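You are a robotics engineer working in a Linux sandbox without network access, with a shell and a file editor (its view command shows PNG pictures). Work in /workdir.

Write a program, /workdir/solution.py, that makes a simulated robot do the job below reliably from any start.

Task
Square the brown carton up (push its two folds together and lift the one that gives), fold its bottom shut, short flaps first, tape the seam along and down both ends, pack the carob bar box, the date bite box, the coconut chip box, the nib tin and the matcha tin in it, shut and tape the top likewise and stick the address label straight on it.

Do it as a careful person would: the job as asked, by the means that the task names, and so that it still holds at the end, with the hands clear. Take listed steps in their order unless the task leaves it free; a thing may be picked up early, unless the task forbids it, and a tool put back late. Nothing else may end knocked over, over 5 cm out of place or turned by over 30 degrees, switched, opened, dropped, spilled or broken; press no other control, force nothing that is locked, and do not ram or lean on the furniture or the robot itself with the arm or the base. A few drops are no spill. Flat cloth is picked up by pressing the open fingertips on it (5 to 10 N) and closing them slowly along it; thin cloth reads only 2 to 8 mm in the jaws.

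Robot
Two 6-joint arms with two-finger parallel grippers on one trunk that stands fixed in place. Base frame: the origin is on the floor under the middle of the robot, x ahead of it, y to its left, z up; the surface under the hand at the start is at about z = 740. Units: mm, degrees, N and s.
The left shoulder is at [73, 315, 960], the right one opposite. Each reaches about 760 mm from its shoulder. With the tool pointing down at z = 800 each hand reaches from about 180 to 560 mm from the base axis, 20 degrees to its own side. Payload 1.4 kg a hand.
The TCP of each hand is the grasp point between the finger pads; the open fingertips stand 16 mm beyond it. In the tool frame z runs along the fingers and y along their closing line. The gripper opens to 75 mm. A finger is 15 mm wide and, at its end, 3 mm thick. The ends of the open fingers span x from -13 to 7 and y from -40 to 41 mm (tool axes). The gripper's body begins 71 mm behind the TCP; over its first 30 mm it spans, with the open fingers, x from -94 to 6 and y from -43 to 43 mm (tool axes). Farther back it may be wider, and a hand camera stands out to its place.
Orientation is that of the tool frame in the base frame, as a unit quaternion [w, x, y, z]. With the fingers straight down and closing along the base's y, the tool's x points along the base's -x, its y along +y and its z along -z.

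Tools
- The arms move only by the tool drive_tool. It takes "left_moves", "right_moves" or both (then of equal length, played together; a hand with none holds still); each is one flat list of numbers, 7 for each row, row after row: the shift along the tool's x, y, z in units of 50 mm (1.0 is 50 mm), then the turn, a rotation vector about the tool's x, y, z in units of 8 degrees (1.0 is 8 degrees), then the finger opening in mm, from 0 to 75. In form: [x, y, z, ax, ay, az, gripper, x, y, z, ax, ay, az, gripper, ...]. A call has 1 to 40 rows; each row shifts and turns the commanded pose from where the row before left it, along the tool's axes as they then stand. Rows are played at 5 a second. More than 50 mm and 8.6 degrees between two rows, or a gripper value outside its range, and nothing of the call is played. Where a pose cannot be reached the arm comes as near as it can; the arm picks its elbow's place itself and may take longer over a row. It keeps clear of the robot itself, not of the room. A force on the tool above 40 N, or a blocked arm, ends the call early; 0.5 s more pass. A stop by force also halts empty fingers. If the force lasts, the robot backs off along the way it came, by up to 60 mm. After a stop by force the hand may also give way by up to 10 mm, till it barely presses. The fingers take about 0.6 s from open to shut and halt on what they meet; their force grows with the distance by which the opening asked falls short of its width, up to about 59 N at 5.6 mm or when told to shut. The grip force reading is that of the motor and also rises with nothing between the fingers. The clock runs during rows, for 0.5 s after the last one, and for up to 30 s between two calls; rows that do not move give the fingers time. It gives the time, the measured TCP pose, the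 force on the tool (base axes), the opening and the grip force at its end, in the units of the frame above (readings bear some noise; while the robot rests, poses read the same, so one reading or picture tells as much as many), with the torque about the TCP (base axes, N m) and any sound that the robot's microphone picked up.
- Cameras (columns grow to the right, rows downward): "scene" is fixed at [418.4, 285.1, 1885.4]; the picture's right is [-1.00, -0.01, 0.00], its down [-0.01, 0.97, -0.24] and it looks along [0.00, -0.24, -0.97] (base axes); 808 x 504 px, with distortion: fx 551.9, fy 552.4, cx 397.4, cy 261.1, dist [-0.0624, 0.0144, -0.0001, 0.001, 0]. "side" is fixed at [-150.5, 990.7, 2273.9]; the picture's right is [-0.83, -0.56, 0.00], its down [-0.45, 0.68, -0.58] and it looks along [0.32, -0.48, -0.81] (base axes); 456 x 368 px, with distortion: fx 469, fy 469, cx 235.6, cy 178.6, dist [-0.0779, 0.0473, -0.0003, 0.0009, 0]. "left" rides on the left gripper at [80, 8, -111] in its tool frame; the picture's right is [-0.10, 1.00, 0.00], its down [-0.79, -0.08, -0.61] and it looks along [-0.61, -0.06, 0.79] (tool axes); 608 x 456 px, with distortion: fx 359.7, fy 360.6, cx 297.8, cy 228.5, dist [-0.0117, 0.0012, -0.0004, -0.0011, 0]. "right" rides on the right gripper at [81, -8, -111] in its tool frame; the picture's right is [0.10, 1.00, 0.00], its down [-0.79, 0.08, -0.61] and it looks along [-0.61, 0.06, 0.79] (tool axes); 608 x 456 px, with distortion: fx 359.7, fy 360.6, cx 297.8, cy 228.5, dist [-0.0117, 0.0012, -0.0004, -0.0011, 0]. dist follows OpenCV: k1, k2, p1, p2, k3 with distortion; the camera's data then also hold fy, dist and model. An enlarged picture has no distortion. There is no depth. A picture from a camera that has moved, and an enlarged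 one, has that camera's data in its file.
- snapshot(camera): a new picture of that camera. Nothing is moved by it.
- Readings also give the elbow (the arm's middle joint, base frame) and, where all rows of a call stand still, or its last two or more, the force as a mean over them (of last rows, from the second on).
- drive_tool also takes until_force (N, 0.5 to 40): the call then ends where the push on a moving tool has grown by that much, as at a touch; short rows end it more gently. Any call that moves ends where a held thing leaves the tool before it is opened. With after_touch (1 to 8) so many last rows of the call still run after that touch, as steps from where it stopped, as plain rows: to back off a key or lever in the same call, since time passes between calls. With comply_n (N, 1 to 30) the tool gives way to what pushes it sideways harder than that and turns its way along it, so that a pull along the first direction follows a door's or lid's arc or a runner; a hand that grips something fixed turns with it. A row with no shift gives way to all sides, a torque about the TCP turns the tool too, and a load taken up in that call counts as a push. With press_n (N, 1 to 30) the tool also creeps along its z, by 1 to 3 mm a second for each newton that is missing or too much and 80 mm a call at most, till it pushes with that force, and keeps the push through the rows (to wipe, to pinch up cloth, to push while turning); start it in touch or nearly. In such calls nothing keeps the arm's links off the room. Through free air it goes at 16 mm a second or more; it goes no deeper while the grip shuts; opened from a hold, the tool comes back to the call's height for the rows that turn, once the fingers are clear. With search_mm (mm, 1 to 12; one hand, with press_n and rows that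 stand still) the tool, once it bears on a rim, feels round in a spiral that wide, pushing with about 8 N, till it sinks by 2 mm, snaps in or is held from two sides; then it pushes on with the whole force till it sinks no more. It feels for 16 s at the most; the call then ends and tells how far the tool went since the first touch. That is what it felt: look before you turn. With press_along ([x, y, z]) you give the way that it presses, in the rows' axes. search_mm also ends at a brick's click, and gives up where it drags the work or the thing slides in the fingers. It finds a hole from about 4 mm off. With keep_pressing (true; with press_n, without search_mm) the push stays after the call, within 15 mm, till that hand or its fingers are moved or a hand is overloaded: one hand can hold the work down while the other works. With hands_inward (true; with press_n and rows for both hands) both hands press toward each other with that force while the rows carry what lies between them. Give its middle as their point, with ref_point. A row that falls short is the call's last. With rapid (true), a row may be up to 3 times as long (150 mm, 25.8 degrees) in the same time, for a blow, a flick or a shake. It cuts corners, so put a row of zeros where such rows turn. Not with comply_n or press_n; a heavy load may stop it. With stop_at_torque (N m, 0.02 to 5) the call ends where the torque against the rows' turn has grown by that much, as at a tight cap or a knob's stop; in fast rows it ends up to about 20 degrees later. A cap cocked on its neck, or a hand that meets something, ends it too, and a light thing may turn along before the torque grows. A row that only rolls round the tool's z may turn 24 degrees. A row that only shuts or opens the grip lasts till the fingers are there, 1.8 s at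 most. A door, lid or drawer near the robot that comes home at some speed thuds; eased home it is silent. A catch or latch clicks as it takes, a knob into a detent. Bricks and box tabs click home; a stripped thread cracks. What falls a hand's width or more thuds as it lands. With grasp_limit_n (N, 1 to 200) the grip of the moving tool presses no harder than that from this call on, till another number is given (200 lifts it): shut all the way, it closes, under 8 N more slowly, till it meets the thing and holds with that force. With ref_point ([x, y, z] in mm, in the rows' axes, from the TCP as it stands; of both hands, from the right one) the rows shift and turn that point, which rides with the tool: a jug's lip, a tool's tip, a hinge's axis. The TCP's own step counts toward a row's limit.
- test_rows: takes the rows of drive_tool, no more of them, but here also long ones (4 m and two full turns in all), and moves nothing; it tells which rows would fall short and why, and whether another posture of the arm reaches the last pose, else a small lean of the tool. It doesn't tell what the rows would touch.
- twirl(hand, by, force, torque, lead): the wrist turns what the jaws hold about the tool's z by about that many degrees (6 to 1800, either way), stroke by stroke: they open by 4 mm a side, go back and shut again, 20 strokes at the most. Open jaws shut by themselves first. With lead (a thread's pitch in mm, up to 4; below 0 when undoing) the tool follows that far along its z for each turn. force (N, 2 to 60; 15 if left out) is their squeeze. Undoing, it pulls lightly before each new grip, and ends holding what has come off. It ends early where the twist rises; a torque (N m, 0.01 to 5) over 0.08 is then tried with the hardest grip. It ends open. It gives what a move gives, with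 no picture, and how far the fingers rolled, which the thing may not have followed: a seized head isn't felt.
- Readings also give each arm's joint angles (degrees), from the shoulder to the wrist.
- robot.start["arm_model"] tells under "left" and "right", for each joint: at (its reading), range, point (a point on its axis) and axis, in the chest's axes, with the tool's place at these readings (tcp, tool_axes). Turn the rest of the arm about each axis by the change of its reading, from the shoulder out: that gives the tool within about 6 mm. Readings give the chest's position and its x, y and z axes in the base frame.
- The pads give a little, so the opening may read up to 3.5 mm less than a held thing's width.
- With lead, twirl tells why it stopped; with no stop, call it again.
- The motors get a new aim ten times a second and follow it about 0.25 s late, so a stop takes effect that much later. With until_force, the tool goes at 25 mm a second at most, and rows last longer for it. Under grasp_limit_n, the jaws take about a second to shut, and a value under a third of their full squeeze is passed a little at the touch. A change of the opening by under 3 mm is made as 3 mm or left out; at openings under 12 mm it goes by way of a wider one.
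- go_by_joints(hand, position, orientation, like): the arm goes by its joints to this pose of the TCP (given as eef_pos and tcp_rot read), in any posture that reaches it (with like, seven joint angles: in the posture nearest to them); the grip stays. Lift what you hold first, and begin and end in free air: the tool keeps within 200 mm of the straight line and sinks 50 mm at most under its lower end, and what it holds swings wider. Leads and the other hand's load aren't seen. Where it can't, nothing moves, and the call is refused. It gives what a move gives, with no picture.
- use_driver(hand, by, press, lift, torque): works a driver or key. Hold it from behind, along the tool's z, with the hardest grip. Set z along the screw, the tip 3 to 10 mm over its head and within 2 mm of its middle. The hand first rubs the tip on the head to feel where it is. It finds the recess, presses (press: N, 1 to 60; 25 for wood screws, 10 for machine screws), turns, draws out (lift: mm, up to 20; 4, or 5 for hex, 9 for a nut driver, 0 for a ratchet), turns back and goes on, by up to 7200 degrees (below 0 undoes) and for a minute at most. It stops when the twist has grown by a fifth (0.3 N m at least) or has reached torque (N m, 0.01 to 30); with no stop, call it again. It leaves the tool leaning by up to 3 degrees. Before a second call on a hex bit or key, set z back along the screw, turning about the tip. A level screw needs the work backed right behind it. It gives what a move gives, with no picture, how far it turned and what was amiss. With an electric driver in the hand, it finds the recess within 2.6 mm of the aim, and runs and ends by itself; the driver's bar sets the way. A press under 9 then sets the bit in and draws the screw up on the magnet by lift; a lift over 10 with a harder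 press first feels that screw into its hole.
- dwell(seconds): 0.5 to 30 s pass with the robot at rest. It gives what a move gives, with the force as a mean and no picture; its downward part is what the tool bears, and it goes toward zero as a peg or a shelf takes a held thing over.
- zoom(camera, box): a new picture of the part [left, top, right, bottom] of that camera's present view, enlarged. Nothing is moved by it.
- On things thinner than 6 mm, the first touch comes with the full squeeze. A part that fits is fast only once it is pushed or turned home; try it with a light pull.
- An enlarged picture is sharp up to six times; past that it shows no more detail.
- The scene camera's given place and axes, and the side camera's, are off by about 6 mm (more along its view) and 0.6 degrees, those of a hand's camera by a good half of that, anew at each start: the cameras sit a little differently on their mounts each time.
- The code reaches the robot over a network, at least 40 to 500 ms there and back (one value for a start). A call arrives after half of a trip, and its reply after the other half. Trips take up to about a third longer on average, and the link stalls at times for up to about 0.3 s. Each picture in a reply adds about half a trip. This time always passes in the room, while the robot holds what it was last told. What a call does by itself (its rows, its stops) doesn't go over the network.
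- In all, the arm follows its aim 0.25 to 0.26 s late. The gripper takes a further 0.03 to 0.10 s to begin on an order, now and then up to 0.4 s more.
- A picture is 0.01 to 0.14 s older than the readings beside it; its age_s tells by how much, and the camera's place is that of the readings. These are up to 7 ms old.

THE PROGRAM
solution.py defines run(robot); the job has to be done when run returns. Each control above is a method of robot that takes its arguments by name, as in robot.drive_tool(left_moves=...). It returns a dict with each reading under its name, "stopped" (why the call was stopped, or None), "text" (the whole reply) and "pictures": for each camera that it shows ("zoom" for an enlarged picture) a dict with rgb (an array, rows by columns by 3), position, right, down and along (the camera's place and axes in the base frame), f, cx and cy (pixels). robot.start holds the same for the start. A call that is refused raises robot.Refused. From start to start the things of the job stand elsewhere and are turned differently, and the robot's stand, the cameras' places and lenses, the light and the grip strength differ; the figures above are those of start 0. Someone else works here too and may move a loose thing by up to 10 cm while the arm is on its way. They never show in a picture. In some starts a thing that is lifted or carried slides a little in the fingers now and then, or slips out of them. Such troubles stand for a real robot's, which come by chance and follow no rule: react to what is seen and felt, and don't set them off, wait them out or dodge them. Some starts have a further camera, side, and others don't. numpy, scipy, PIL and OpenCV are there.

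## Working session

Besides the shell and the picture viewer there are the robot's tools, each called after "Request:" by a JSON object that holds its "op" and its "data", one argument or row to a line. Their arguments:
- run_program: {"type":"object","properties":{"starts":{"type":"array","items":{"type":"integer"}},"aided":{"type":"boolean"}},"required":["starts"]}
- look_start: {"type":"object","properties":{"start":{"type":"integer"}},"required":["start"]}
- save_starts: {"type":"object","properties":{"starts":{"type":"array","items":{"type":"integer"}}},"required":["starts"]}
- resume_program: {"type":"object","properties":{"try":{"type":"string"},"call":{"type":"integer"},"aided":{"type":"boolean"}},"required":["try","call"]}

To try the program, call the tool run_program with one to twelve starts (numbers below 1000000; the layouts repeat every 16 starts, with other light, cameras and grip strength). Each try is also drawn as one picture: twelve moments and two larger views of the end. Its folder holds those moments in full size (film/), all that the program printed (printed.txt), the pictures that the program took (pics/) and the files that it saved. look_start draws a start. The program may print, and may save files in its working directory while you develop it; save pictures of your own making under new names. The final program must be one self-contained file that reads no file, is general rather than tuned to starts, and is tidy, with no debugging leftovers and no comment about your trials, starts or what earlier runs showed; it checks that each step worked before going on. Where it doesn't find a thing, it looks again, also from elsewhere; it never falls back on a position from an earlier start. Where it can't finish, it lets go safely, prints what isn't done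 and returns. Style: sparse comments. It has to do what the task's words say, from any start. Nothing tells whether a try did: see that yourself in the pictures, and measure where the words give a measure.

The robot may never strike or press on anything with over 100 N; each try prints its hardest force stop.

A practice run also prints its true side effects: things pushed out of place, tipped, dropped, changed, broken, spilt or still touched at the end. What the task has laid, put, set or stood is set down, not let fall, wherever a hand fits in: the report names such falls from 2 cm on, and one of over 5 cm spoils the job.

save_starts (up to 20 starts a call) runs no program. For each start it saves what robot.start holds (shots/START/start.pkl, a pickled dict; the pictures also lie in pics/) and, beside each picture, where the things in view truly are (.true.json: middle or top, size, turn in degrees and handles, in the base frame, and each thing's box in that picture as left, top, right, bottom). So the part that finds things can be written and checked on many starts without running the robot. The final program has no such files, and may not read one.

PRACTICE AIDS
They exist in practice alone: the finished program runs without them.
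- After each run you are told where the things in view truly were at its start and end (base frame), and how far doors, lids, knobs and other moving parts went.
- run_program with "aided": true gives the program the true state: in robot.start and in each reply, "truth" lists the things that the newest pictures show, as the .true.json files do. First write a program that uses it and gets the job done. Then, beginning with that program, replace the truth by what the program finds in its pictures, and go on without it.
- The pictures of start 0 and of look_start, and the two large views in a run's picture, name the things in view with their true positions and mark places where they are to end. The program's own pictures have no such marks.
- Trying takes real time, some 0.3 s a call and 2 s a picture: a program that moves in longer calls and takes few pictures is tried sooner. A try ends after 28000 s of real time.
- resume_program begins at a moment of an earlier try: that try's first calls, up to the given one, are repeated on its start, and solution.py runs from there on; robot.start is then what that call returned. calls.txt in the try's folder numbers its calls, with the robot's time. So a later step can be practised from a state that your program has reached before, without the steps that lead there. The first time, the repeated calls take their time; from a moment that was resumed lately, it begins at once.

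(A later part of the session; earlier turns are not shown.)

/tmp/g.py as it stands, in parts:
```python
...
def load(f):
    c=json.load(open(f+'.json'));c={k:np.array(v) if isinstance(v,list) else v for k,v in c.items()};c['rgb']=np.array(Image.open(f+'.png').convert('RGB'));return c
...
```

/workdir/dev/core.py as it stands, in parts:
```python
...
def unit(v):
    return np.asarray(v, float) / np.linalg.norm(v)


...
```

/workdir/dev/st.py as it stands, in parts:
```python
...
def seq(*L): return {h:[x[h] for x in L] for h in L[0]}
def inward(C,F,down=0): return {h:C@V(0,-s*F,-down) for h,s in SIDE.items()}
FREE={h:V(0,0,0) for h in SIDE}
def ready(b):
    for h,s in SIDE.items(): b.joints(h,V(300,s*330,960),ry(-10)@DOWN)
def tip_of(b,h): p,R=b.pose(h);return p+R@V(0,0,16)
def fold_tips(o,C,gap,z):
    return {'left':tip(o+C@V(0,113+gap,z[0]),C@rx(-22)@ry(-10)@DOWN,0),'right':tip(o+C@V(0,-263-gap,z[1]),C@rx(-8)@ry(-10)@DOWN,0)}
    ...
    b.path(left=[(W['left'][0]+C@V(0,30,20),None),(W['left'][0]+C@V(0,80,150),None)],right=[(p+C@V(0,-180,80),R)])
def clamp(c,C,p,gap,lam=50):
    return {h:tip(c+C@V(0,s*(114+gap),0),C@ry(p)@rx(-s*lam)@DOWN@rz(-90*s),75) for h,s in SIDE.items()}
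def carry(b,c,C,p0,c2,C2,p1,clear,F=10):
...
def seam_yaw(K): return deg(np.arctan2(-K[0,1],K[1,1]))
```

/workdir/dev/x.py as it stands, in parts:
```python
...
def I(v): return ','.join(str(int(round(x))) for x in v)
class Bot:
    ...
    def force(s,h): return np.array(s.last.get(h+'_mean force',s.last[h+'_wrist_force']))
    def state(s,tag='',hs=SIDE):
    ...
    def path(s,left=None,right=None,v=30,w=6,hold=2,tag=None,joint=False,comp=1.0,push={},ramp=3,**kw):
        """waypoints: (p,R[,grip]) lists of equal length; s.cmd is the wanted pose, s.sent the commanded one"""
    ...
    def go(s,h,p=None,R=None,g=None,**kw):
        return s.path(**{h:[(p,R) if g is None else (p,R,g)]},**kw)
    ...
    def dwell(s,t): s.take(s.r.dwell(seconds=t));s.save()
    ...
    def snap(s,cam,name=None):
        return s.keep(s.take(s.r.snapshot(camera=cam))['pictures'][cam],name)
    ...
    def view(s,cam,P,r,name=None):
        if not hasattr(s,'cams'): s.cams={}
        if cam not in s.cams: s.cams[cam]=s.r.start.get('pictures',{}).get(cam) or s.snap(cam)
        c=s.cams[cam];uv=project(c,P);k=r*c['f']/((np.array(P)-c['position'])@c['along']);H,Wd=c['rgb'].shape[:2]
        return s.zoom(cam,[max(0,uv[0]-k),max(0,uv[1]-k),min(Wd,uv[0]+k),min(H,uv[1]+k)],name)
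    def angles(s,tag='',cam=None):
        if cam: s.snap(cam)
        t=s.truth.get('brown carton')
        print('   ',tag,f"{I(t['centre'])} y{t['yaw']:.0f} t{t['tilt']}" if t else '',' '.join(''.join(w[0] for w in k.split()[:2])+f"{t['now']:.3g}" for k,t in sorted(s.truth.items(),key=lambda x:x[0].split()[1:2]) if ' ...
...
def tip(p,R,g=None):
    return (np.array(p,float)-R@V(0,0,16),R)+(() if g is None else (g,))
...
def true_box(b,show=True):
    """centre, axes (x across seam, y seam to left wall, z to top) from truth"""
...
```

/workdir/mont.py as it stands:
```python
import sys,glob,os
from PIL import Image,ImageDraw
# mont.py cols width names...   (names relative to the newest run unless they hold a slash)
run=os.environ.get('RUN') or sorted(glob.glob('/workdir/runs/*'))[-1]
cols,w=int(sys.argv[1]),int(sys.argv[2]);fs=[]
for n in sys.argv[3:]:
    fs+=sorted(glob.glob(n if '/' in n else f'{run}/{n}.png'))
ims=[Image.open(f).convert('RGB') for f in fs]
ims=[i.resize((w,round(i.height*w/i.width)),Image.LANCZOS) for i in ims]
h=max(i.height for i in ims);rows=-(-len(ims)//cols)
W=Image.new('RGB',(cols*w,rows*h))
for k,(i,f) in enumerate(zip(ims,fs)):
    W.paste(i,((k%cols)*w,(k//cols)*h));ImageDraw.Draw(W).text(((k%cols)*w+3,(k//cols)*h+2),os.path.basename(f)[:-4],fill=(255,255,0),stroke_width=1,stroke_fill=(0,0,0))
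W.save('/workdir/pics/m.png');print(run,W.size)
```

Request:
{"op": "run_program", "data": {
  "starts": [9],
  "aided": true
}}

```text
start 9: the program crashed; ended at 41 s after 26 calls; force stops 0; side effects: none; picture: runs/022_start9/film.png
truly, at the start (base frame, mm): brown carton middle [396.0, -24.0, 742.0], turned -99.0 degrees; carob bar box middle [319.0, 270.0, 764.0], turned -92.0 degrees; brown carton inside top [352.0, -18.0, 818.0], turned -99.0 degrees; date bite box middle [399.0, 267.0, 766.0], turned -92.0 degrees; coconut chip box middle [474.0, 265.0, 766.0], turned -92.0 degrees; nib tin middle [547.0, 308.0, 767.0], turned -92.0 degrees; matcha tin middle [544.0, 218.0, 767.0], turned -92.0 degrees; address label middle [749.0, -386.0, 815.0], turned -64.0 degrees; brown carton front bottom flap middle [308.0, -11.0, 742.0], turned to 0.0 degrees (shut 90.0, open 0.0); brown carton left bottom flap middle [317.0, 23.0, 748.0], turned to 0.0 degrees (shut 90.0, open 0.0); brown carton back bottom flap middle [285.0, -159.0, 751.0], turned to 0.0 degrees (shut 90.0, open 0.0); brown carton left wall middle [401.0, 10.0, 748.0], turned to 2.0 degrees (shut 90.0, open 0.0); brown carton back wall middle [373.0, -172.0, 751.0], turned to 178.0 degrees (shut 90.0, open 0.0); brown carton front top flap middle [484.0, -38.0, 742.0], turned to 0.0 degrees (shut 90.0, open 0.0); brown carton left top flap middle [485.0, -3.0, 748.0], turned to 0.0 degrees (shut 90.0, open 0.0); brown carton back top flap middle [461.0, -186.0, 751.0], turned to 0.0 degrees (shut 90.0, open 0.0)
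truly, at the end (base frame, mm): brown carton middle [406.0, 0.0, 742.0], turned -89.0 degrees; carob bar box middle [319.0, 270.0, 764.0], turned -92.0 degrees; brown carton inside top [362.0, -1.0, 819.0], turned -89.0 degrees; date bite box middle [399.0, 267.0, 766.0], turned -92.0 degrees; coconut chip box middle [474.0, 265.0, 766.0], turned -92.0 degrees; nib tin middle [547.0, 308.0, 767.0], turned -92.0 degrees; matcha tin middle [544.0, 218.0, 767.0], turned -92.0 degrees; address label middle [749.0, -386.0, 815.0], turned -64.0 degrees; snack board middle [429.0, 266.0, 744.0], turned -92.0 degrees; brown carton left wall middle [406.0, 35.0, 748.0], turned to 2.0 degrees (shut 90.0, open 0.0); brown carton left top flap middle [491.0, 37.0, 748.0], turned to -0.0 degrees (shut 90.0, open 0.0); brown carton left bottom flap middle [321.0, 34.0, 748.0], turned to 0.2 degrees (shut 90.0, open 0.0); brown carton back wall middle [409.0, -150.0, 751.0], turned to 178.0 degrees (shut 90.0, open 0.0); brown carton back bottom flap middle [320.0, -152.0, 751.0], turned to 0.4 degrees (shut 90.0, open 0.0); brown carton back top flap middle [498.0, -148.0, 751.0], turned to 0.3 degrees (shut 90.0, open 0.0); red tape gun middle [451.0, -451.0, 777.0], turned 23.0 degrees
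truly, parts that move: brown carton front bottom flap turns from 90 (shut) to 0 (open) degrees: 0 at the start, 0 to 0 on the way, -0 at the end; brown carton left bottom flap turns from 90 (shut) to 0 (open) degrees: 0 at the start, 0 to 0.2 on the way, 0.2 at the end; brown carton back bottom flap turns from 90 (shut) to 0 (open) degrees: 0 at the start, 0 to 0.4 on the way, 0.4 at the end; brown carton left wall turns from 90 (shut) to 0 (open) degrees: 2 at the start, 2 to 2.1 on the way, 2 at the end; brown carton back wall turns from 90 (shut) to 0 (open) degrees: 178 at the start, 177.9 to 178 on the way, 178 at the end; brown carton front top flap turns from 90 (shut) to 0 (open) degrees: 0 at the start, 0 to 0.3 on the way, 0.3 at the end; brown carton left top flap turns from 90 (shut) to 0 (open) degrees: 0 at the start, 0 to 0 on the way, -0 at the end; brown carton back top flap turns from 90 (shut) to 0 (open) degrees: 0 at the start, 0 to 0.3 on the way, 0.3 at the end
[slid] #10 | l 402,118,761 e-5,-3,1 r2 F4,-2,-2 w0 | r 405,-278,757 e-2,4,-1 r2 F5,2,-2 w0
     405,-8,742 y-90 t0 fb0 lb0 bb0 ft0 lt0 bt0 lw2 bw178
[push] #15 | l 396,103,762 e-12,-6,4 r2 F0,25,8 w0 | r 400,-254,762 e-8,17,4 r3 F-1,-29,-3 w0
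lag 135.26824626731204 29.257474327006133
[lift] #16 | r 395,-251,791 e-12,17,3 r3 F0,-29,-1 w0
     399,-2,751 y-91 t5 fb0 lb0 bb0 ft0 lt0 bt0 lw2.1 bw178
[51] #19 | l 397,115,758 e-10,6,1 r3 F1,3,3 w0 | r 403,-239,852 e-8,-21,-1 r5 F0,-9,-2 w0
[over] #21 | l 397,117,758 e-10,8,1 r4 F-3,4,4 w0 | r 411,-185,945 e0,-99,63 r23 F-2,-28,12 w0
     406,19,799 y-88 t31 fb0 lb0 bb0 ft0 lt0 bt0 lw2.1 bw178
    box 408,-70,700 seam 1 roll 42 top [100   2   0] n 7 bb0 lb0 bt0 lt-0 lw2
Traceback (most recent call last):
  File "solution.py", line 6, in run
    c,K=true_box(b);assert b.truth['left wall']['now']>75
                           ^^^^^^^^^^^^^^^^^^^^^^^^^^^^^^
AssertionError
```

```bash
cd /workdir; python3 - <<'E'
import pickle,glob
p,T,r=pickle.load(open('runs/017_start9/s0.pkl','rb'))
for k,t in T.items():
    if 'wall' in k or 'flap' in k or 'carton' in k: print(k,{a:b for a,b in t.items() if a not in('name','box','seen')})
E
cat > solution.py <<'E'
import sys;sys.path.insert(0,'/workdir/dev')
from st import *
def run(robot):
    b=Bot(robot)
    b.view('left',tip_of(b,'left'),28,'a0');b.view('right',tip_of(b,'right'),28,'a1')
    b.view('scene',tip_of(b,'left'),50,'a2');b.view('scene',tip_of(b,'right'),50,'a3')
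E
sed -i "s/        if cam not in s.cams: s.cams/        if cam in SIDE: s.cams[cam]=s.snap(cam)\n        if cam not in s.cams: s.cams/" dev/x.py
```

```text
brown carton {'centre': [386.0, -34.0, 742.0], 'size': [220.0, 101.0, 4.0], 'yaw': -106.0, 'tilt': 0, 'foot_top_z': [740.0, 743.0]}
right wall {'centre': [353.0, -145.0, 819.0], 'moves': 'turns', 'axis': [-0.96, 0.28, 0.0], 'pivot': [355.0, -140.0, 743.0], 'now': 87.3, 'shut_open': [90.0, 0.0]}
left wall {'centre': [416.0, 70.0, 819.0], 'moves': 'turns', 'axis': [-0.96, 0.28, 0.0], 'pivot': [414.0, 65.0, 894.0], 'now': 87.3, 'shut_open': [90.0, 0.0]}
right bottom flap {'centre': [272.0, -121.0, 818.0], 'handles': [[244.0, -111.0, 794.0]], 'moves': 'turns', 'axis': [0.01, 0.05, -1.0], 'pivot': [309.0, -132.0, 818.0], 'now': 0.0, 'shut_open': [90.0, 0.0]}
left bottom flap {'centre': [334.0, 93.0, 819.0], 'handles': [[305.0, 100.0, 843.0]], 'moves': 'turns', 'axis': [-0.01, -0.05, 1.0], 'pivot': [371.0, 83.0, 819.0], 'now': 1.3, 'shut_open': [90.0, 0.0]}
right top flap {'centre': [435.0, -168.0, 818.0], 'handles': [[464.0, -177.0, 818.0]], 'moves': 'turns', 'axis': [-0.01, -0.05, 1.0], 'pivot': [398.0, -158.0, 818.0], 'now': 0.0, 'shut_open': [90.0, 0.0]}
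left top flap {'centre': [497.0, 46.0, 819.0], 'handles': [[526.0, 37.0, 819.0]], 'moves': 'turns', 'axis': [0.01, 0.05, -1.0], 'pivot': [461.0, 57.0, 819.0], 'now': 1.3, 'shut_open': [90.0, 0.0]}
back wall {'centre': [384.0, -40.0, 895.0], 'moves': 'turns', 'axis': [-0.96, 0.28, 0.0], 'pivot': [353.0, -146.0, 893.0], 'now': 92.7, 'shut_open': [90.0, 0.0]}
back bottom flap {'centre': [298.0, -16.0, 895.0], 'handles': [[260.0, -42.0, 896.0]], 'moves': 'turns', 'axis': [-0.28, -0.96, 0.0], 'pivot': [335.0, -26.0, 895.0], 'now': -0.3, 'shut_open': [90.0, 0.0]}
back top flap {'centre': [469.0, -65.0, 896.0], 'handles': [[498.0, -74.0, 896.0]], 'moves': 'turns', 'axis': [0.28, 0.96, 0.0], 'pivot': [432.0, -55.0, 895.0], 'now': -0.6, 'shut_open': [90.0, 0.0]}
```

Request:
{"op": "resume_program", "data": {
  "try": "022_start9",
  "call": 16,
  "aided": true
}}

```text
start 9: the program ran to its end; ended at 27 s after 7 calls; force stops 0; side effects: parcel is still touched; parcel back is still touched; parcel left is still touched; parcel does not stay where it was left; picture: runs/023_start9/film.png
truly, at the start (base frame, mm): brown carton middle [396.0, -24.0, 742.0], turned -99.0 degrees; carob bar box middle [319.0, 270.0, 764.0], turned -92.0 degrees; brown carton inside top [352.0, -18.0, 818.0], turned -99.0 degrees; date bite box middle [399.0, 267.0, 766.0], turned -92.0 degrees; coconut chip box middle [474.0, 265.0, 766.0], turned -92.0 degrees; nib tin middle [547.0, 308.0, 767.0], turned -92.0 degrees; matcha tin middle [544.0, 218.0, 767.0], turned -92.0 degrees; address label middle [749.0, -386.0, 815.0], turned -64.0 degrees; brown carton front bottom flap middle [308.0, -11.0, 742.0], turned to 0.0 degrees (shut 90.0, open 0.0);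 brown carton left bottom flap middle [317.0, 23.0, 748.0], turned to 0.0 degrees (shut 90.0, open 0.0); brown carton back bottom flap middle [285.0, -159.0, 751.0], turned to 0.0 degrees (shut 90.0, open 0.0); brown carton left wall middle [401.0, 10.0, 748.0], turned to 2.0 degrees (shut 90.0, open 0.0); brown carton back wall middle [373.0, -172.0, 751.0], turned to 178.0 degrees (shut 90.0, open 0.0); brown carton front top flap middle [484.0, -38.0, 742.0], turned to 0.0 degrees (shut 90.0, open 0.0); brown carton left top flap middle [485.0, -3.0, 748.0], turned to 0.0 degrees (shut 90.0, open 0.0); brown carton back top flap middle [461.0, -186.0, 751.0], turned to 0.0 degrees (shut 90.0, open 0.0)
truly, at the end (base frame, mm): brown carton middle [399.0, -1.0, 751.0], turned -91.0 degrees; carob bar box middle [319.0, 270.0, 764.0], turned -92.0 degrees; brown carton inside top [354.0, 6.0, 828.0], turned -91.0 degrees; date bite box middle [399.0, 267.0, 766.0], turned -92.0 degrees; coconut chip box middle [474.0, 265.0, 766.0], turned -92.0 degrees; nib tin middle [547.0, 308.0, 767.0], turned -92.0 degrees; matcha tin middle [544.0, 218.0, 767.0], turned -92.0 degrees; address label middle [749.0, -386.0, 815.0], turned -64.0 degrees; brown carton right wall middle [396.0, -186.0, 770.0], turned to 2.0 degrees (shut 90.0, open 0.0); brown carton left wall middle [399.0, 34.0, 755.0], turned to 2.1 degrees (shut 90.0, open 0.0); brown carton back wall middle [397.0, -150.0, 773.0], turned to 178.0 degrees (shut 90.0, open 0.0); brown carton left bottom flap middle [315.0, 35.0, 755.0], turned to 0.0 degrees (shut 90.0, open 0.0); brown carton right bottom flap middle [311.0, -184.0, 770.0], turned to -0.0 degrees (shut 90.0, open 0.0); brown carton left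 top flap middle [484.0, 33.0, 755.0], turned to 0.0 degrees (shut 90.0, open 0.0); brown carton back bottom flap middle [308.0, -149.0, 773.0], turned to 0.0 degrees (shut 90.0, open 0.0); brown carton front bottom flap middle [310.0, 0.0, 751.0], turned to 0.0 degrees (shut 90.0, open 0.0)
truly, parts that move: brown carton front bottom flap turns from 90 (shut) to 0 (open) degrees: 0 at the start, 0 to 0 on the way, 0 at the end; brown carton left bottom flap turns from 90 (shut) to 0 (open) degrees: 0 at the start, 0 to 0 on the way, 0 at the end; brown carton back bottom flap turns from 90 (shut) to 0 (open) degrees: 0 at the start, 0 to 0 on the way, 0 at the end; brown carton left wall turns from 90 (shut) to 0 (open) degrees: 2 at the start, 2 to 2.1 on the way, 2.1 at the end; brown carton back wall turns from 90 (shut) to 0 (open) degrees: 178 at the start, 178 to 178 on the way, 178 at the end; brown carton front top flap turns from 90 (shut) to 0 (open) degrees: 0 at the start, 0 to 0 on the way, 0 at the end; brown carton left top flap turns from 90 (shut) to 0 (open) degrees: 0 at the start, 0 to 0 on the way, 0 at the end; brown carton back top flap turns from 90 (shut) to 0 (open) degrees: 0 at the start, 0 to 0 on the way, 0 at the end
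resumed at 16 err 1.0
```

```bash
cd /workdir; python3 mont.py 2 608 'a0' a1
```

```text
/workdir/runs/023_start9 (1216, 454)
```

View /workdir/pics/m.png

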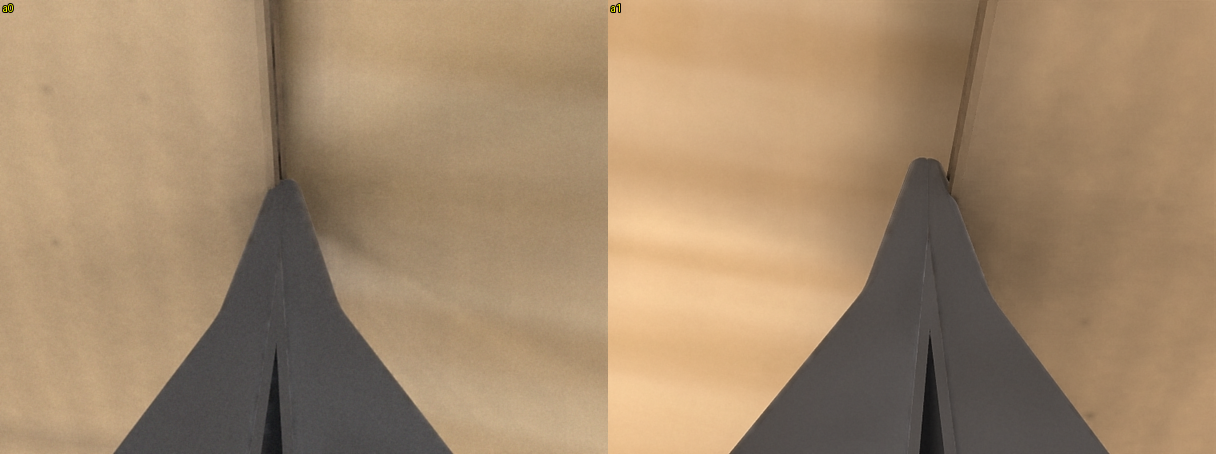

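```bash
cd /workdir; cat > solution.py <<'E'
import sys;sys.path.insert(0,'/workdir/dev')
from st import *
def run(robot):
    b=Bot(robot);ready(b)
    def where():
        b.snap('scene');t=b.truth['brown carton']
        if t['seen']!=b.calls:b.snap('side');t=b.truth['brown carton']
        return V(*t['centre'][:2],740),rz(t['yaw']+90)
    L={'A':(12,25,-10),'B':(20,25,-10),'C':(12,0,0),'D':(12,45,-15)}
    Rr={'a':(10,0,0),'b':(-12,25,3),'c':(-12,25,5),'d':(-12,25,7)}
    for l,r in ['Aa','Ba','Ca','Da','Ab','Ac','Ad','Cc','Dc']:
        o,C=where();lean,twist,pit=L[l];rl,rt,dz=Rr[r]
        def fingers(gap,z):
            return {'left':tip(o+C@V(0,114+gap,z[0]),C@rx(-lean)@rz(twist)@ry(pit)@DOWN,0),'right':tip(o+C@V(0,-264-gap,z[1]),C@rx(-rl)@rz(-rt)@ry(-10)@DOWN,0)}
        b.path(**seq(fingers(15,(60,60))),joint=True,hold=0)
        b.path(**seq(fingers(14,(20,20))),hold=0)
        b.path(**seq(fingers(14,(-4,-4))),v=12)
        z=V(*[tip_of(b,h)[2]-740 for h in SIDE]);z0=z[1];z[1]+=dz
        b.path(**seq(fingers(14,z)),v=3)
        b.path(**seq(fingers(0,z)),v=4,push={'left':C@V(0,-4,-3),'right':C@V(0,3,0)})
        res=[f'dz{tip_of(b,"right")[2]-740-z0:.1f}']
        for H in (13,18,23,29,35):
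            b.path(**seq(fingers(0,z+V(0,8))),v=2,hold=3,ramp=4,push={'left':C@V(0,-H*.85,-H*.37),'right':C@V(0,H,0)})
            b.snap('right');t=b.truth;a=[t[k]['now'] for k in('left wall','right wall') if k in t and t[k]['seen']==b.calls]+[180-t['back wall']['now']]
            if a[0]>2.8 or tip_of(b,'right')[1]-tip_of(b,'left')[1]>-340:break
        print(l,r,res,f"H{H} F{b.force('right')[1]:.0f} {a[0]:.1f}deg span{np.linalg.norm(tip_of(b,'right')-tip_of(b,'left')):.0f}")
        b.path(**seq(fingers(0,z+V(0,1))),v=3,push={'left':C@V(0,-4,-3),'right':C@V(0,3,0)},ramp=5,hold=3)
        b.path(**seq(fingers(10,z+2)),hold=3,push=FREE)
        b.path(**seq(fingers(20,(100,100))))
E
```

```text
(no output)
```

Request:
{"op": "run_program", "data": {
  "starts": [9,10],
  "aided": true
}}

```text
start 9: the program ran to its end; ended at 165 s after 143 calls; force stops 1, the hardest at 40 N; side effects: none; picture: runs/024_start9/film.png
truly, at the start (base frame, mm): brown carton middle [396.0, -24.0, 742.0], turned -99.0 degrees; carob bar box middle [319.0, 270.0, 764.0], turned -92.0 degrees; brown carton inside top [352.0, -18.0, 818.0], turned -99.0 degrees; date bite box middle [399.0, 267.0, 766.0], turned -92.0 degrees; coconut chip box middle [474.0, 265.0, 766.0], turned -92.0 degrees; nib tin middle [547.0, 308.0, 767.0], turned -92.0 degrees; matcha tin middle [544.0, 218.0, 767.0], turned -92.0 degrees; address label middle [749.0, -386.0, 815.0], turned -64.0 degrees; brown carton front bottom flap middle [308.0, -11.0, 742.0], turned to 0.0 degrees (shut 90.0, open 0.0); brown carton left bottom flap middle [317.0, 23.0, 748.0], turned to 0.0 degrees (shut 90.0, open 0.0); brown carton back bottom flap middle [285.0, -159.0, 751.0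], turned to 0.0 degrees (shut 90.0, open 0.0); brown carton left wall middle [401.0, 10.0, 748.0], turned to 2.0 degrees (shut 90.0, open 0.0); brown carton back wall middle [373.0, -172.0, 751.0], turned to 178.0 degrees (shut 90.0, open 0.0); brown carton front top flap middle [484.0, -38.0, 742.0], turned to 0.0 degrees (shut 90.0, open 0.0); brown carton left top flap middle [485.0, -3.0, 748.0], turned to 0.0 degrees (shut 90.0, open 0.0); brown carton back top flap middle [461.0, -186.0, 751.0], turned to 0.0 degrees (shut 90.0, open 0.0)
truly, at the end (base frame, mm): brown carton middle [349.0, -57.0, 742.0], turned -108.0 degrees; carob bar box middle [319.0, 270.0, 764.0], turned -92.0 degrees; brown carton inside top [307.0, -43.0, 818.0], turned -108.0 degrees; date bite box middle [399.0, 267.0, 766.0], turned -92.0 degrees; coconut chip box middle [474.0, 265.0, 766.0], turned -92.0 degrees; nib tin middle [547.0, 308.0, 767.0], turned -92.0 degrees; matcha tin middle [544.0, 218.0, 767.0], turned -92.0 degrees; address label middle [749.0, -386.0, 815.0], turned -64.0 degrees; brown carton back wall middle [302.0, -199.0, 751.0], turned to 178.0 degrees (shut 90.0, open 0.0); brown carton back bottom flap middle [218.0, -171.0, 751.0], turned to -0.2 degrees (shut 90.0, open 0.0); brown carton left wall middle [360.0, -24.0, 748.0], turned to 2.0 degrees (shut 90.0, open 0.0); brown carton back top flap middle [387.0, -227.0, 751.0], turned to 0.3 degrees (shut 90.0, open 0.0); brown carton left top flap middle [441.0, -50.0, 748.0], turned to 0.0 degrees (shut 90.0, open 0.0); brown carton left bottom flap middle [280.0, 3.0, 748.0], turned to 0.2 degrees (shut 90.0, open 0.0); snack board middle [429.0, 266.0, 744.0], turned -92.0 degrees; brown carton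 front top flap middle [434.0, -85.0, 742.0], turned to 0.2 degrees (shut 90.0, open 0.0)
truly, parts that move: brown carton front bottom flap turns from 90 (shut) to 0 (open) degrees: 0 at the start, 0 to 0.1 on the way, 0.1 at the end; brown carton left bottom flap turns from 90 (shut) to 0 (open) degrees: 0 at the start, 0 to 0.2 on the way, 0.2 at the end; brown carton back bottom flap turns from 90 (shut) to 0 (open) degrees: 0 at the start, -0.2 to 0 on the way, -0.2 at the end; brown carton left wall turns from 90 (shut) to 0 (open) degrees: 2 at the start, 2 to 5.7 on the way, 2 at the end; brown carton back wall turns from 90 (shut) to 0 (open) degrees: 178 at the start, 174.3 to 178 on the way, 178 at the end; brown carton front top flap turns from 90 (shut) to 0 (open) degrees: 0 at the start, 0 to 0.2 on the way, 0.2 at the end; brown carton left top flap turns from 90 (shut) to 0 (open) degrees: 0 at the start, 0 to 0.1 on the way, 0 at the end; brown carton back top flap turns from 90 (shut) to 0 (open) degrees: 0 at the start, 0 to 0.3 on the way, 0.3 at the end
A a ['dz0.8'] H35 F-26 2.0deg span355
B a ['dz1.3'] H29 F-22 5.7deg span358
C a ['dz2.0'] H29 F-20 2.0deg span356
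D a ['dz1.4'] H29 F-19 2.0deg span359
A b ['dz3.9'] H29 F-19 2.0deg span359
[stopped] #93 | l 422,130,758 e0,0,0 r1 F0,1,4 w0 | r 279,-256,755 e0,0,0 r1 F1,-2,8 w0 STOP stopped in row 4 (right hand): the force on the tool passed its limit at 40 N (the readings are from after the stop); the commanded pose is now the me
A c ['dz7.6'] H13 F-1 2.0deg span295
A d ['dz7.2'] H23 F-16 5.0deg span362
[REACH] #119 | l 402,90,756 e-5,1,4 r1 F-2,1,7 w0 | r 263,-299,757 e-7,0,5 r1 F0,-1,4 w0 ## right hand out of reach, approached as far as the arm can: row 2 (row 2: the arm would meet the robot's body; short by 6.0 mm and 0.0 degrees)
C c ['dz6.8'] H18 F-10 3.4deg span362
[REACH] #134 | l 405,94,758 e-2,2,6 r1 F0,1,9 w0 | r 259,-290,765 e-2,-1,13 r1 F0,-1,3 w0 ## right hand out of reach, approached as far as the arm can: row 2 (row 2: the arm would meet the robot's body; short by 12.0 mm and 0.0 degrees)
D c ['dz7.1'] H13 F-1 2.0deg span303

start 10: the program ran to its end; ended at 199 s after 137 calls; force stops 0; side effects: none; picture: runs/024_start10/film.png
truly, at the start (base frame, mm): brown carton middle [339.0, -28.0, 742.0], turned -88.0 degrees; carob bar box middle [232.0, 255.0, 764.0], turned -86.0 degrees; brown carton inside top [295.0, -30.0, 818.0], turned -88.0 degrees; date bite box middle [312.0, 260.0, 766.0], turned -86.0 degrees; coconut chip box middle [387.0, 265.0, 766.0], turned -86.0 degrees; nib tin middle [456.0, 314.0, 767.0], turned -86.0 degrees; matcha tin middle [462.0, 224.0, 767.0], turned -86.0 degrees; address label middle [610.0, -352.0, 815.0], turned -108.0 degrees; snack board middle [342.0, 262.0, 744.0], turned -86.0 degrees; brown carton left wall middle [338.0, 7.0, 748.0], turned to 2.0 degrees (shut 90.0, open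 0.0); brown carton back wall middle [344.0, -178.0, 751.0], turned to 178.0 degrees (shut 90.0, open 0.0); brown carton front bottom flap middle [251.0, -31.0, 742.0], turned to 0.0 degrees (shut 90.0, open 0.0); brown carton left bottom flap middle [253.0, 4.0, 748.0], turned to 0.0 degrees (shut 90.0, open 0.0); brown carton back bottom flap middle [255.0, -181.0, 751.0], turned to 0.0 degrees (shut 90.0, open 0.0); brown carton front top flap middle [428.0, -26.0, 742.0], turned to 0.0 degrees (shut 90.0, open 0.0); brown carton left top flap middle [423.0, 9.0, 748.0], turned to 0.0 degrees (shut 90.0, open 0.0)
truly, at the end (base frame, mm): brown carton middle [290.0, 21.0, 742.0], turned -102.0 degrees; carob bar box middle [232.0, 255.0, 764.0], turned -86.0 degrees; brown carton inside top [247.0, 30.0, 818.0], turned -102.0 degrees; date bite box middle [312.0, 260.0, 766.0], turned -86.0 degrees; coconut chip box middle [387.0, 265.0, 766.0], turned -86.0 degrees; nib tin middle [456.0, 314.0, 767.0], turned -86.0 degrees; matcha tin middle [462.0, 224.0, 767.0], turned -86.0 degrees; address label middle [610.0, -352.0, 815.0], turned -108.0 degrees; brown carton left wall middle [298.0, 55.0, 748.0], turned to 2.0 degrees (shut 90.0, open 0.0); brown carton right wall middle [251.0, -160.0, 744.0], turned to 2.0 degrees (shut 90.0, open 0.0); snack board middle [342.0, 262.0, 744.0], turned -86.0 degrees; brown carton left bottom flap middle [215.0, 73.0, 749.0], turned to -1.1 degrees (shut 90.0, open 0.0); brown carton left top flap middle [381.0, 37.0, 748.0], turned to -0.2 degrees (shut 90.0, open 0.0); brown carton back wall middle [259.0, -126.0, 751.0], turned to 178.0 degrees (shut 90.0, open 0.0); brown carton right top flap middle [334.0, -178.0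, 744.0], turned to -0.0 degrees (shut 90.0, open 0.0); brown carton back bottom flap middle [172.0, -107.0, 751.0], turned to -0.1 degrees (shut 90.0, open 0.0)
truly, parts that move: brown carton left wall turns from 90 (shut) to 0 (open) degrees: 2 at the start, 2 to 5.1 on the way, 2 at the end; brown carton back wall turns from 90 (shut) to 0 (open) degrees: 178 at the start, 174.9 to 178 on the way, 178 at the end; brown carton front bottom flap turns from 90 (shut) to 0 (open) degrees: 0 at the start, 0 to 0.4 on the way, 0.4 at the end; brown carton left bottom flap turns from 90 (shut) to 0 (open) degrees: 0 at the start, -1.2 to 0 on the way, -1.1 at the end; brown carton back bottom flap turns from 90 (shut) to 0 (open) degrees: 0 at the start, -0.1 to 0 on the way, -0.1 at the end; brown carton front top flap turns from 90 (shut) to 0 (open) degrees: 0 at the start, 0 to 0.6 on the way, 0.6 at the end; brown carton left top flap turns from 90 (shut) to 0 (open) degrees: 0 at the start, -0.2 to 0 on the way, -0.2 at the end; brown carton back top flap turns from 90 (shut) to 0 (open) degrees: 0 at the start, -0.1 to 0.4 on the way, 0.4 at the end
A a ['dz0.5'] H35 F-24 2.1deg span352
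B a ['dz0.0'] H35 F-26 5.1deg span353
C a ['dz0.5'] H35 F-31 2.5deg span364
[REACH] #63 | l 324,147,765 e-3,1,13 r1 F1,1,2 w0 | r 219,-245,775 e-4,-2,23 r0 F0,-3,2 w0 ## right hand out of reach, approached as far as the arm can: row 1 (row 1: the arm would meet the robot's body; short by 12.0 mm and 0.0 degrees)
D a ['dz0.6'] H13 F-2 2.0deg span292
[REACH] #76 | l 321,150,763 e-3,0,12 r1 F0,0,4 w0 | r 221,-248,769 e-4,0,17 r1 F1,-1,3 w0 ## right hand out of reach, approached as far as the arm can: row 1 (row 1: the arm would meet the robot's body; short by 6.0 mm and 0.0 degrees)
A b ['dz5.3'] H13 F-2 2.0deg span307
[REACH] #89 | l 313,131,764 e-3,3,12 r1 F1,1,2 w0 | r 217,-269,768 e-6,2,16 r1 F0,0,4 w0 ## right hand out of reach, approached as far as the arm can: row 1 (row 1: the arm would meet the robot's body; short by 5.0 mm and 0.0 degrees)
A c ['dz6.9'] H13 F-2 2.0deg span310
[REACH] #102 | l 316,139,764 e-2,-2,12 r1 F0,0,3 w0 | r 222,-259,769 e-4,0,17 r1 F0,-1,2 w0 ## right hand out of reach, approached as far as the arm can: row 1 (row 1: the arm would meet the robot's body; short by 4.0 mm and 0.0 degrees)
A d ['dz9.9'] H13 F-2 2.0deg span308
[REACH] #115 | l 318,143,764 e-3,1,13 r0 F1,1,2 w0 | r 219,-256,769 e-6,2,17 r1 F1,-2,3 w0 ## right hand out of reach, approached as far as the arm can: row 1 (row 1: the arm would meet the robot's body; short by 5.0 mm and 0.0 degrees)
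C c ['dz7.4'] H13 F-2 2.0deg span308
[REACH] #128 | l 312,142,764 e-5,2,12 r1 F1,1,2 w0 | r 220,-259,768 e-5,0,17 r1 F0,-2,3 w0 ## right hand out of reach, approached as far as the arm can: row 1 (row 1: the arm would meet the robot's body; short by 4.0 mm and 0.0 degrees)
D c ['dz8.3'] H13 F-2 2.0deg span309
```

```bash
cd /workdir; python3 - <<'E'
s=open('dev/st.py').read()
a=s.index("def fold_tips");b=s.index("def clamp")
s=s[:a]+'''def fold_tips(o,C,gap,z,lean=10):
    return {'left':tip(o+C@V(0,115+gap,z[0]),C@rx(-22)@rz(25)@ry(-10)@DOWN,0),'right':tip(o+C@V(0,-265-gap,z[1]),C@rx(-lean)@rz(-25*(lean<0))@ry(-10)@DOWN,0)}
def seat(b,o,C,lean=10):
    b.path(**seq(fold_tips(o,C,14,(25,25),lean)),hold=0)
    b.path(**seq(fold_tips(o,C,14,(-4,-4),lean)),v=12)
    return V(*[tip_of(b,h)[2]-740 for h in SIDE])
def square(b,o,yaw,o2):
    C=rz(yaw)
    b.path(**seq(fold_tips(o,C,15,(150,150))),joint=True,hold=0)
    z=seat(b,o,C)
    b.path(**seq(fold_tips(o,C,0,z+1)),v=4,hold=3,ramp=6,push=inward(C,7))
    b.path(**seq(fold_tips(o,C,0,z+14)),v=7,hold=0)
    o,C=o2,rz(0)
    b.path(**seq(fold_tips(o,C,0,z+14),fold_tips(o,C,0,z+3)),v=12,w=3,push=inward(C,7))
    b.path(**seq(fold_tips(o,C,14,z+3)),v=4,push=FREE,ramp=4)
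    arc=lambda t:C@V(0,-150*np.cos(rad(t)),150*np.sin(rad(t)))
    def pose(t):
        d=deg(np.arctan2(150*np.sin(rad(t)),220+150*np.cos(rad(t))))
        R=C@rx(-max(8,d-8))@ry(-10-t/9)@DOWN
        return (c+arc(t)+R@V(0,0,np.clip((t-15)*.7,0,20)-16),R)
    F=lambda t,H:H*C@unit(V(0,220+150*np.cos(rad(t)),-150*np.sin(rad(t))))
    def swing(t0,t1,H,hold=0):
        b.path(left=[W['left']],right=[pose(t) for t in np.linspace(t0,t1,abs(t1-t0)//3+1)[1:]],push={'left':C@V(0,-H*.7,-5),'right':F(t1,H)},hold=hold)
    for lean,dz in [(10,0),(-12,5),(10,0),(-12,6),(-12,4),(10,0)]:
        z=seat(b,o,C,lean);z[1]+=dz
        if dz: b.path(**seq(fold_tips(o,C,14,z,lean)),v=3)
        b.path(**seq(fold_tips(o,C,0,z,lean)),v=4,push={'left':C@V(0,-4,-3),'right':C@V(0,3,0)})
        b.path(**seq(fold_tips(o,C,0,z,lean)),hold=3,push={'left':C@V(0,-12,-6),'right':C@V(0,13,0)})
        span=np.linalg.norm(tip_of(b,'left')-tip_of(b,'right'));W=fold_tips(o,C,0,z,lean);opened=False
        if span>352:
            b.path(**seq(fold_tips(o,C,0,z+V(0,8),lean)),v=2,hold=3,ramp=6,push={'left':C@V(0,-30,-13),'right':C@V(0,35,0)},tag='push')
            p,R=W['right'][:2];c=o+C@V(0,-113,z[1]-dz)
            b.go('right',p+C@V(0,3,32),v=3,hold=0)
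            swing(15,24,10);swing(24,51,4);swing(51,72,3,2)
            lag=(b.cmd['right'][0]-b.pose('right')[0])@C[:,1];print('try',lean,dz,round(span),'lag',round(lag))
            if lag<40: break
            swing(72,15,3)
        b.path(**seq(fold_tips(o,C,0,z+V(0,2),lean)),v=8,push={'left':C@V(0,-4,-3),'right':C@V(0,3,0)})
        b.path(**seq(fold_tips(o,C,16,z+3,lean)),v=6,push=FREE)
    else: assert 0
    swing(72,105,3,2)
    b.state('over');b.angles(cam='scene')
    p,R=b.cmd['right']
    b.path(left=[W['left']],right=[(p+C@V(0,-60,25),R),(p+C@V(0,-150,45),R)],v=12,push=FREE,hold=0)
    b.path(left=[(W['left'][0]+C@V(0,30,20),None),(W['left'][0]+C@V(0,80,150),None)],right=[(p+C@V(0,-180,80),R)])
'''+s[b:]
open('dev/st.py','w').write(s)
E
cat > solution.py <<'E'
import sys;sys.path.insert(0,'/workdir/dev')
from st import *
def run(robot):
    b=Bot(robot);ready(b);b.snap('scene');t=b.truth['brown carton']
    square(b,V(*t['centre'][:2],740),t['yaw']+90,V(410,-10,740))
    c,K=true_box(b);assert b.truth['left wall']['now']>75
    carry(b,c+V(0,0,10),rz(seam_yaw(K)),-50,V(380,-40,866),rz(0),34,905)
E
```

```text
(no output)
```

Request:
{"op": "run_program", "data": {
  "starts": [9],
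  "aided": true
}}

```text
start 9: the program crashed; ended at 69 s after 38 calls; force stops 0; side effects: none; picture: runs/025_start9/film.png
truly, at the start (base frame, mm): brown carton middle [396.0, -24.0, 742.0], turned -99.0 degrees; carob bar box middle [319.0, 270.0, 764.0], turned -92.0 degrees; brown carton inside top [352.0, -18.0, 818.0], turned -99.0 degrees; date bite box middle [399.0, 267.0, 766.0], turned -92.0 degrees; coconut chip box middle [474.0, 265.0, 766.0], turned -92.0 degrees; nib tin middle [547.0, 308.0, 767.0], turned -92.0 degrees; matcha tin middle [544.0, 218.0, 767.0], turned -92.0 degrees; address label middle [749.0, -386.0, 815.0], turned -64.0 degrees; brown carton front bottom flap middle [308.0, -11.0, 742.0], turned to 0.0 degrees (shut 90.0, open 0.0); brown carton left bottom flap middle [317.0, 23.0, 748.0], turned to 0.0 degrees (shut 90.0, open 0.0); brown carton back bottom flap middle [285.0, -159.0, 751.0], turned to 0.0 degrees (shut 90.0, open 0.0); brown carton left wall middle [401.0, 10.0, 748.0], turned to 2.0 degrees (shut 90.0, open 0.0); brown carton back wall middle [373.0, -172.0, 751.0], turned to 178.0 degrees (shut 90.0, open 0.0); brown carton front top flap middle [484.0, -38.0, 742.0], turned to 0.0 degrees (shut 90.0, open 0.0); brown carton left top flap middle [485.0, -3.0, 748.0], turned to 0.0 degrees (shut 90.0, open 0.0); brown carton back top flap middle [461.0, -186.0, 751.0], turned to 0.0 degrees (shut 90.0, open 0.0)
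truly, at the end (base frame, mm): brown carton middle [405.0, -4.0, 742.0], turned -89.0 degrees; carob bar box middle [319.0, 270.0, 764.0], turned -92.0 degrees; brown carton inside top [360.0, -5.0, 818.0], turned -89.0 degrees; date bite box middle [399.0, 267.0, 766.0], turned -92.0 degrees; coconut chip box middle [474.0, 265.0, 766.0], turned -92.0 degrees; nib tin middle [547.0, 308.0, 767.0], turned -92.0 degrees; matcha tin middle [544.0, 218.0, 767.0], turned -92.0 degrees; address label middle [749.0, -386.0, 815.0], turned -64.0 degrees; snack board middle [429.0, 266.0, 744.0], turned -92.0 degrees; brown carton left wall middle [404.0, 43.0, 784.0], turned to 30.9 degrees (shut 90.0, open 0.0); brown carton back wall middle [406.0, -133.0, 823.0], turned to 149.1 degrees (shut 90.0, open 0.0); brown carton right wall middle [407.0, -179.0, 781.0], turned to 30.9 degrees (shut 90.0, open 0.0); brown carton left top flap middle [489.0, 44.0, 784.0], turned to 0.1 degrees (shut 90.0, open 0.0); brown carton back top flap middle [495.0, -131.0, 822.0], turned to 0.2 degrees (shut 90.0, open 0.0); brown carton left bottom flap middle [319.0, 41.0, 784.0], turned to 0.1 degrees (shut 90.0, open 0.0); brown carton back bottom flap middle [317.0, -134.0, 822.0], turned to 0.2 degrees (shut 90.0, open 0.0)
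truly, parts that move: brown carton front bottom flap turns from 90 (shut) to 0 (open) degrees: 0 at the start, 0 to 0.2 on the way, 0.2 at the end; brown carton left bottom flap turns from 90 (shut) to 0 (open) degrees: 0 at the start, 0 to 0.1 on the way, 0.1 at the end; brown carton back bottom flap turns from 90 (shut) to 0 (open) degrees: 0 at the start, 0 to 0.2 on the way, 0.2 at the end; brown carton left wall turns from 90 (shut) to 0 (open) degrees: 2 at the start, 2 to 84.5 on the way, 30.9 at the end; brown carton back wall turns from 90 (shut) to 0 (open) degrees: 178 at the start, 95.5 to 178 on the way, 149.1 at the end; brown carton front top flap turns from 90 (shut) to 0 (open) degrees: 0 at the start, 0 to 0.2 on the way, 0.2 at the end; brown carton left top flap turns from 90 (shut) to 0 (open) degrees: 0 at the start, 0 to 0.1 on the way, 0.1 at the end; brown carton back top flap turns from 90 (shut) to 0 (open) degrees: 0 at the start, 0 to 0.2 on the way, 0.2 at the end
[push] #15 | l 397,102,762 e-11,-7,5 r2 F-1,26,8 w0 | r 399,-254,764 e-8,18,1 r3 F0,-28,-2 w0
try 10 0 365 lag 45
[push] #28 | l 399,105,759 e-8,-5,1 r2 F-3,28,12 w0 | r 405,-257,769 e-2,20,2 r3 F1,-29,-3 w0
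try -12 5 366 lag 15
[over] #33 | l 401,113,758 e-6,3,0 r3 F-1,4,8 w0 | r 404,-121,903 e-7,-35,22 r9 F-5,-13,7 w0
     403,-5,743 y-90 t1 fb0.2 lb0.1 bb0.2 rb0.2 ft0.2 lt0.1 bt0.2 lw84.5 bw95.5
    box 408,-76,764 seam 3 roll 20 top [99  2 10] n 8 bb0 lb0 bt0 lt0 rt0 lw31
Traceback (most recent call last):
  File "solution.py", line 6, in run
    c,K=true_box(b);assert b.truth['left wall']['now']>75
                           ^^^^^^^^^^^^^^^^^^^^^^^^^^^^^^
AssertionError
```

```bash
cd /workdir; python3 - <<'E'
s=open('dev/st.py').read()
s=s.replace("""        b.path(left=[W['left']],right=[pose(t) for t in np.linspace(t0,t1,abs(t1-t0)//3+1)[1:]],""","""        ts=np.linspace(t0,t1,abs(t1-t0)//3+1)[1:]
        b.path(left=[stop(t) for t in ts],right=[pose(t) for t in ts],""")
s=s.replace("""    F=lambda t,H:""","""    def stop(t):
        k=np.clip((t-24)/48,0,1)
        return tip(o+C@V(0,115,z[0]),C@rx(-22-13*k)@rz(25-25*k)@ry(-10)@DOWN)
    F=lambda t,H:""")
s=s.replace("[(10,0),(-12,5),(10,0),(-12,6),(-12,4),(10,0)]","[(-12,5),(-12,4),(10,0),(-12,6),(-12,5),(10,0)]")
s=s.replace("swing(72,105,3,2)","swing(72,114,4,3);W['left']=stop(114)").replace("if lag<40","if lag<32")
open('dev/st.py','w').write(s)
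E
sed -i 's/V(410,-10,740)/V(410,-25,740)/' solution.py
```

```text
(no output)
```

Request:
{"op": "run_program", "data": {
  "starts": [9],
  "aided": true
}}

```text
start 9: the program crashed; ended at 45 s after 26 calls; force stops 0; side effects: none; picture: runs/026_start9/film.png
truly, at the start (base frame, mm): brown carton middle [396.0, -24.0, 742.0], turned -99.0 degrees; carob bar box middle [319.0, 270.0, 764.0], turned -92.0 degrees; brown carton inside top [352.0, -18.0, 818.0], turned -99.0 degrees; date bite box middle [399.0, 267.0, 766.0], turned -92.0 degrees; coconut chip box middle [474.0, 265.0, 766.0], turned -92.0 degrees; nib tin middle [547.0, 308.0, 767.0], turned -92.0 degrees; matcha tin middle [544.0, 218.0, 767.0], turned -92.0 degrees; address label middle [749.0, -386.0, 815.0], turned -64.0 degrees; brown carton front bottom flap middle [308.0, -11.0, 742.0], turned to 0.0 degrees (shut 90.0, open 0.0); brown carton left bottom flap middle [317.0, 23.0, 748.0], turned to 0.0 degrees (shut 90.0, open 0.0); brown carton back bottom flap middle [285.0, -159.0, 751.0], turned to 0.0 degrees (shut 90.0, open 0.0); brown carton left wall middle [401.0, 10.0, 748.0], turned to 2.0 degrees (shut 90.0, open 0.0); brown carton back wall middle [373.0, -172.0, 751.0], turned to 178.0 degrees (shut 90.0, open 0.0); brown carton front top flap middle [484.0, -38.0, 742.0], turned to 0.0 degrees (shut 90.0, open 0.0); brown carton left top flap middle [485.0, -3.0, 748.0], turned to 0.0 degrees (shut 90.0, open 0.0); brown carton back top flap middle [461.0, -186.0, 751.0], turned to 0.0 degrees (shut 90.0, open 0.0)
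truly, at the end (base frame, mm): brown carton middle [407.0, -15.0, 742.0], turned -89.0 degrees; carob bar box middle [319.0, 270.0, 764.0], turned -92.0 degrees; brown carton inside top [363.0, -16.0, 818.0], turned -89.0 degrees; date bite box middle [399.0, 267.0, 766.0], turned -92.0 degrees; coconut chip box middle [474.0, 265.0, 766.0], turned -92.0 degrees; nib tin middle [547.0, 308.0, 767.0], turned -92.0 degrees; matcha tin middle [544.0, 218.0, 767.0], turned -92.0 degrees; address label middle [749.0, -386.0, 815.0], turned -64.0 degrees; brown carton back wall middle [408.0, -127.0, 846.0], turned to 138.1 degrees (shut 90.0, open 0.0); brown carton left wall middle [407.0, 40.0, 795.0], turned to 41.9 degrees (shut 90.0, open 0.0); brown carton right wall middle [409.0, -182.0, 792.0], turned to 41.9 degrees (shut 90.0, open 0.0); snack board middle [429.0, 266.0, 744.0], turned -92.0 degrees; brown carton back top flap middle [497.0, -126.0, 846.0], turned to 0.0 degrees (shut 90.0, open 0.0); brown carton back bottom flap middle [320.0, -128.0, 846.0], turned to 0.0 degrees (shut 90.0, open 0.0); brown carton left top flap middle [491.0, 41.0, 795.0], turned to 0.0 degrees (shut 90.0, open 0.0); brown carton left bottom flap middle [322.0, 39.0, 795.0], turned to 0.0 degrees (shut 90.0, open 0.0)
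truly, parts that move: brown carton front bottom flap turns from 90 (shut) to 0 (open) degrees: 0 at the start, 0 to 0.3 on the way, 0.3 at the end; brown carton left bottom flap turns from 90 (shut) to 0 (open) degrees: 0 at the start, 0 to 0 on the way, 0 at the end; brown carton back bottom flap turns from 90 (shut) to 0 (open) degrees: 0 at the start, 0 to 0 on the way, 0 at the end; brown carton left wall turns from 90 (shut) to 0 (open) degrees: 2 at the start, 2 to 99.8 on the way, 41.9 at the end; brown carton back wall turns from 90 (shut) to 0 (open) degrees: 178 at the start, 80.3 to 178 on the way, 138.1 at the end; brown carton front top flap turns from 90 (shut) to 0 (open) degrees: 0 at the start, 0 to 0 on the way, 0 at the end; brown carton left top flap turns from 90 (shut) to 0 (open) degrees: 0 at the start, 0 to 0 on the way, 0 at the end; brown carton back top flap turns from 90 (shut) to 0 (open) degrees: 0 at the start, 0 to 0 on the way, 0 at the end
[push] #16 | l 400,90,759 e-8,-5,1 r2 F-2,28,11 w0 | r 405,-272,768 e-3,20,1 r3 F1,-28,-4 w0
try -12 5 366 lag 11
[over] #21 | l 400,104,757 e-7,5,1 r2 F0,6,11 w0 | r 404,-95,901 e-7,-16,28 r6 F-5,-8,10 w0
     406,-16,744 y-90 t1 fb0.3 lb0 bb0 rb-0 ft0 lt0 bt0 lw99.8 bw80.3
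    box 408,-80,786 seam 1 roll 12 top [100   1   0] n 9 bb0 lb0 rb-0 bt0 lt0 rt-0 lw42
Traceback (most recent call last):
  File "solution.py", line 6, in run
    c,K=true_box(b);assert b.truth['left wall']['now']>75
                           ^^^^^^^^^^^^^^^^^^^^^^^^^^^^^^
AssertionError
```

```bash
cd /workdir; cat > solution.py <<'E'
import sys;sys.path.insert(0,'/workdir/dev')
from st import *
def run(robot):
    b=Bot(robot)
    p,R=b.cmd['right'];F=b.mem['push']['right'][:3].copy();C=rz(0)
    def ang(tag):
        b.snap('scene');t=b.truth;print(tag,[t[k]['now'] for k in('left wall','right wall') if t[k]['seen']==b.calls][:1],I(t['brown carton']['centre']),t['brown carton']['tilt'],'F',I(b.force('right')),I(tip_of(b,'right')),'L',I(b.force('left')))
    def release(tag):
        q=b.cmd['right'][0]
        b.path(right=[(V(p[0],-170,905),R),(V(p[0],-270,880),R)],push={'right':V(0,0,0)},v=15);ang('   rel '+tag)
        b.path(right=[(V(p[0],-170,885),R),(p,R)],push={'right':F},v=15)
    b.dwell(15);ang('dwell');release('')
    for d in (20,40,60):
        b.go('right',p+V(0,d,-d*.3),v=8);ang(f'd{d}');b.view('scene',V(400,-50,800),200,f's{d}');release('')
E
```

```text
(no output)
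```

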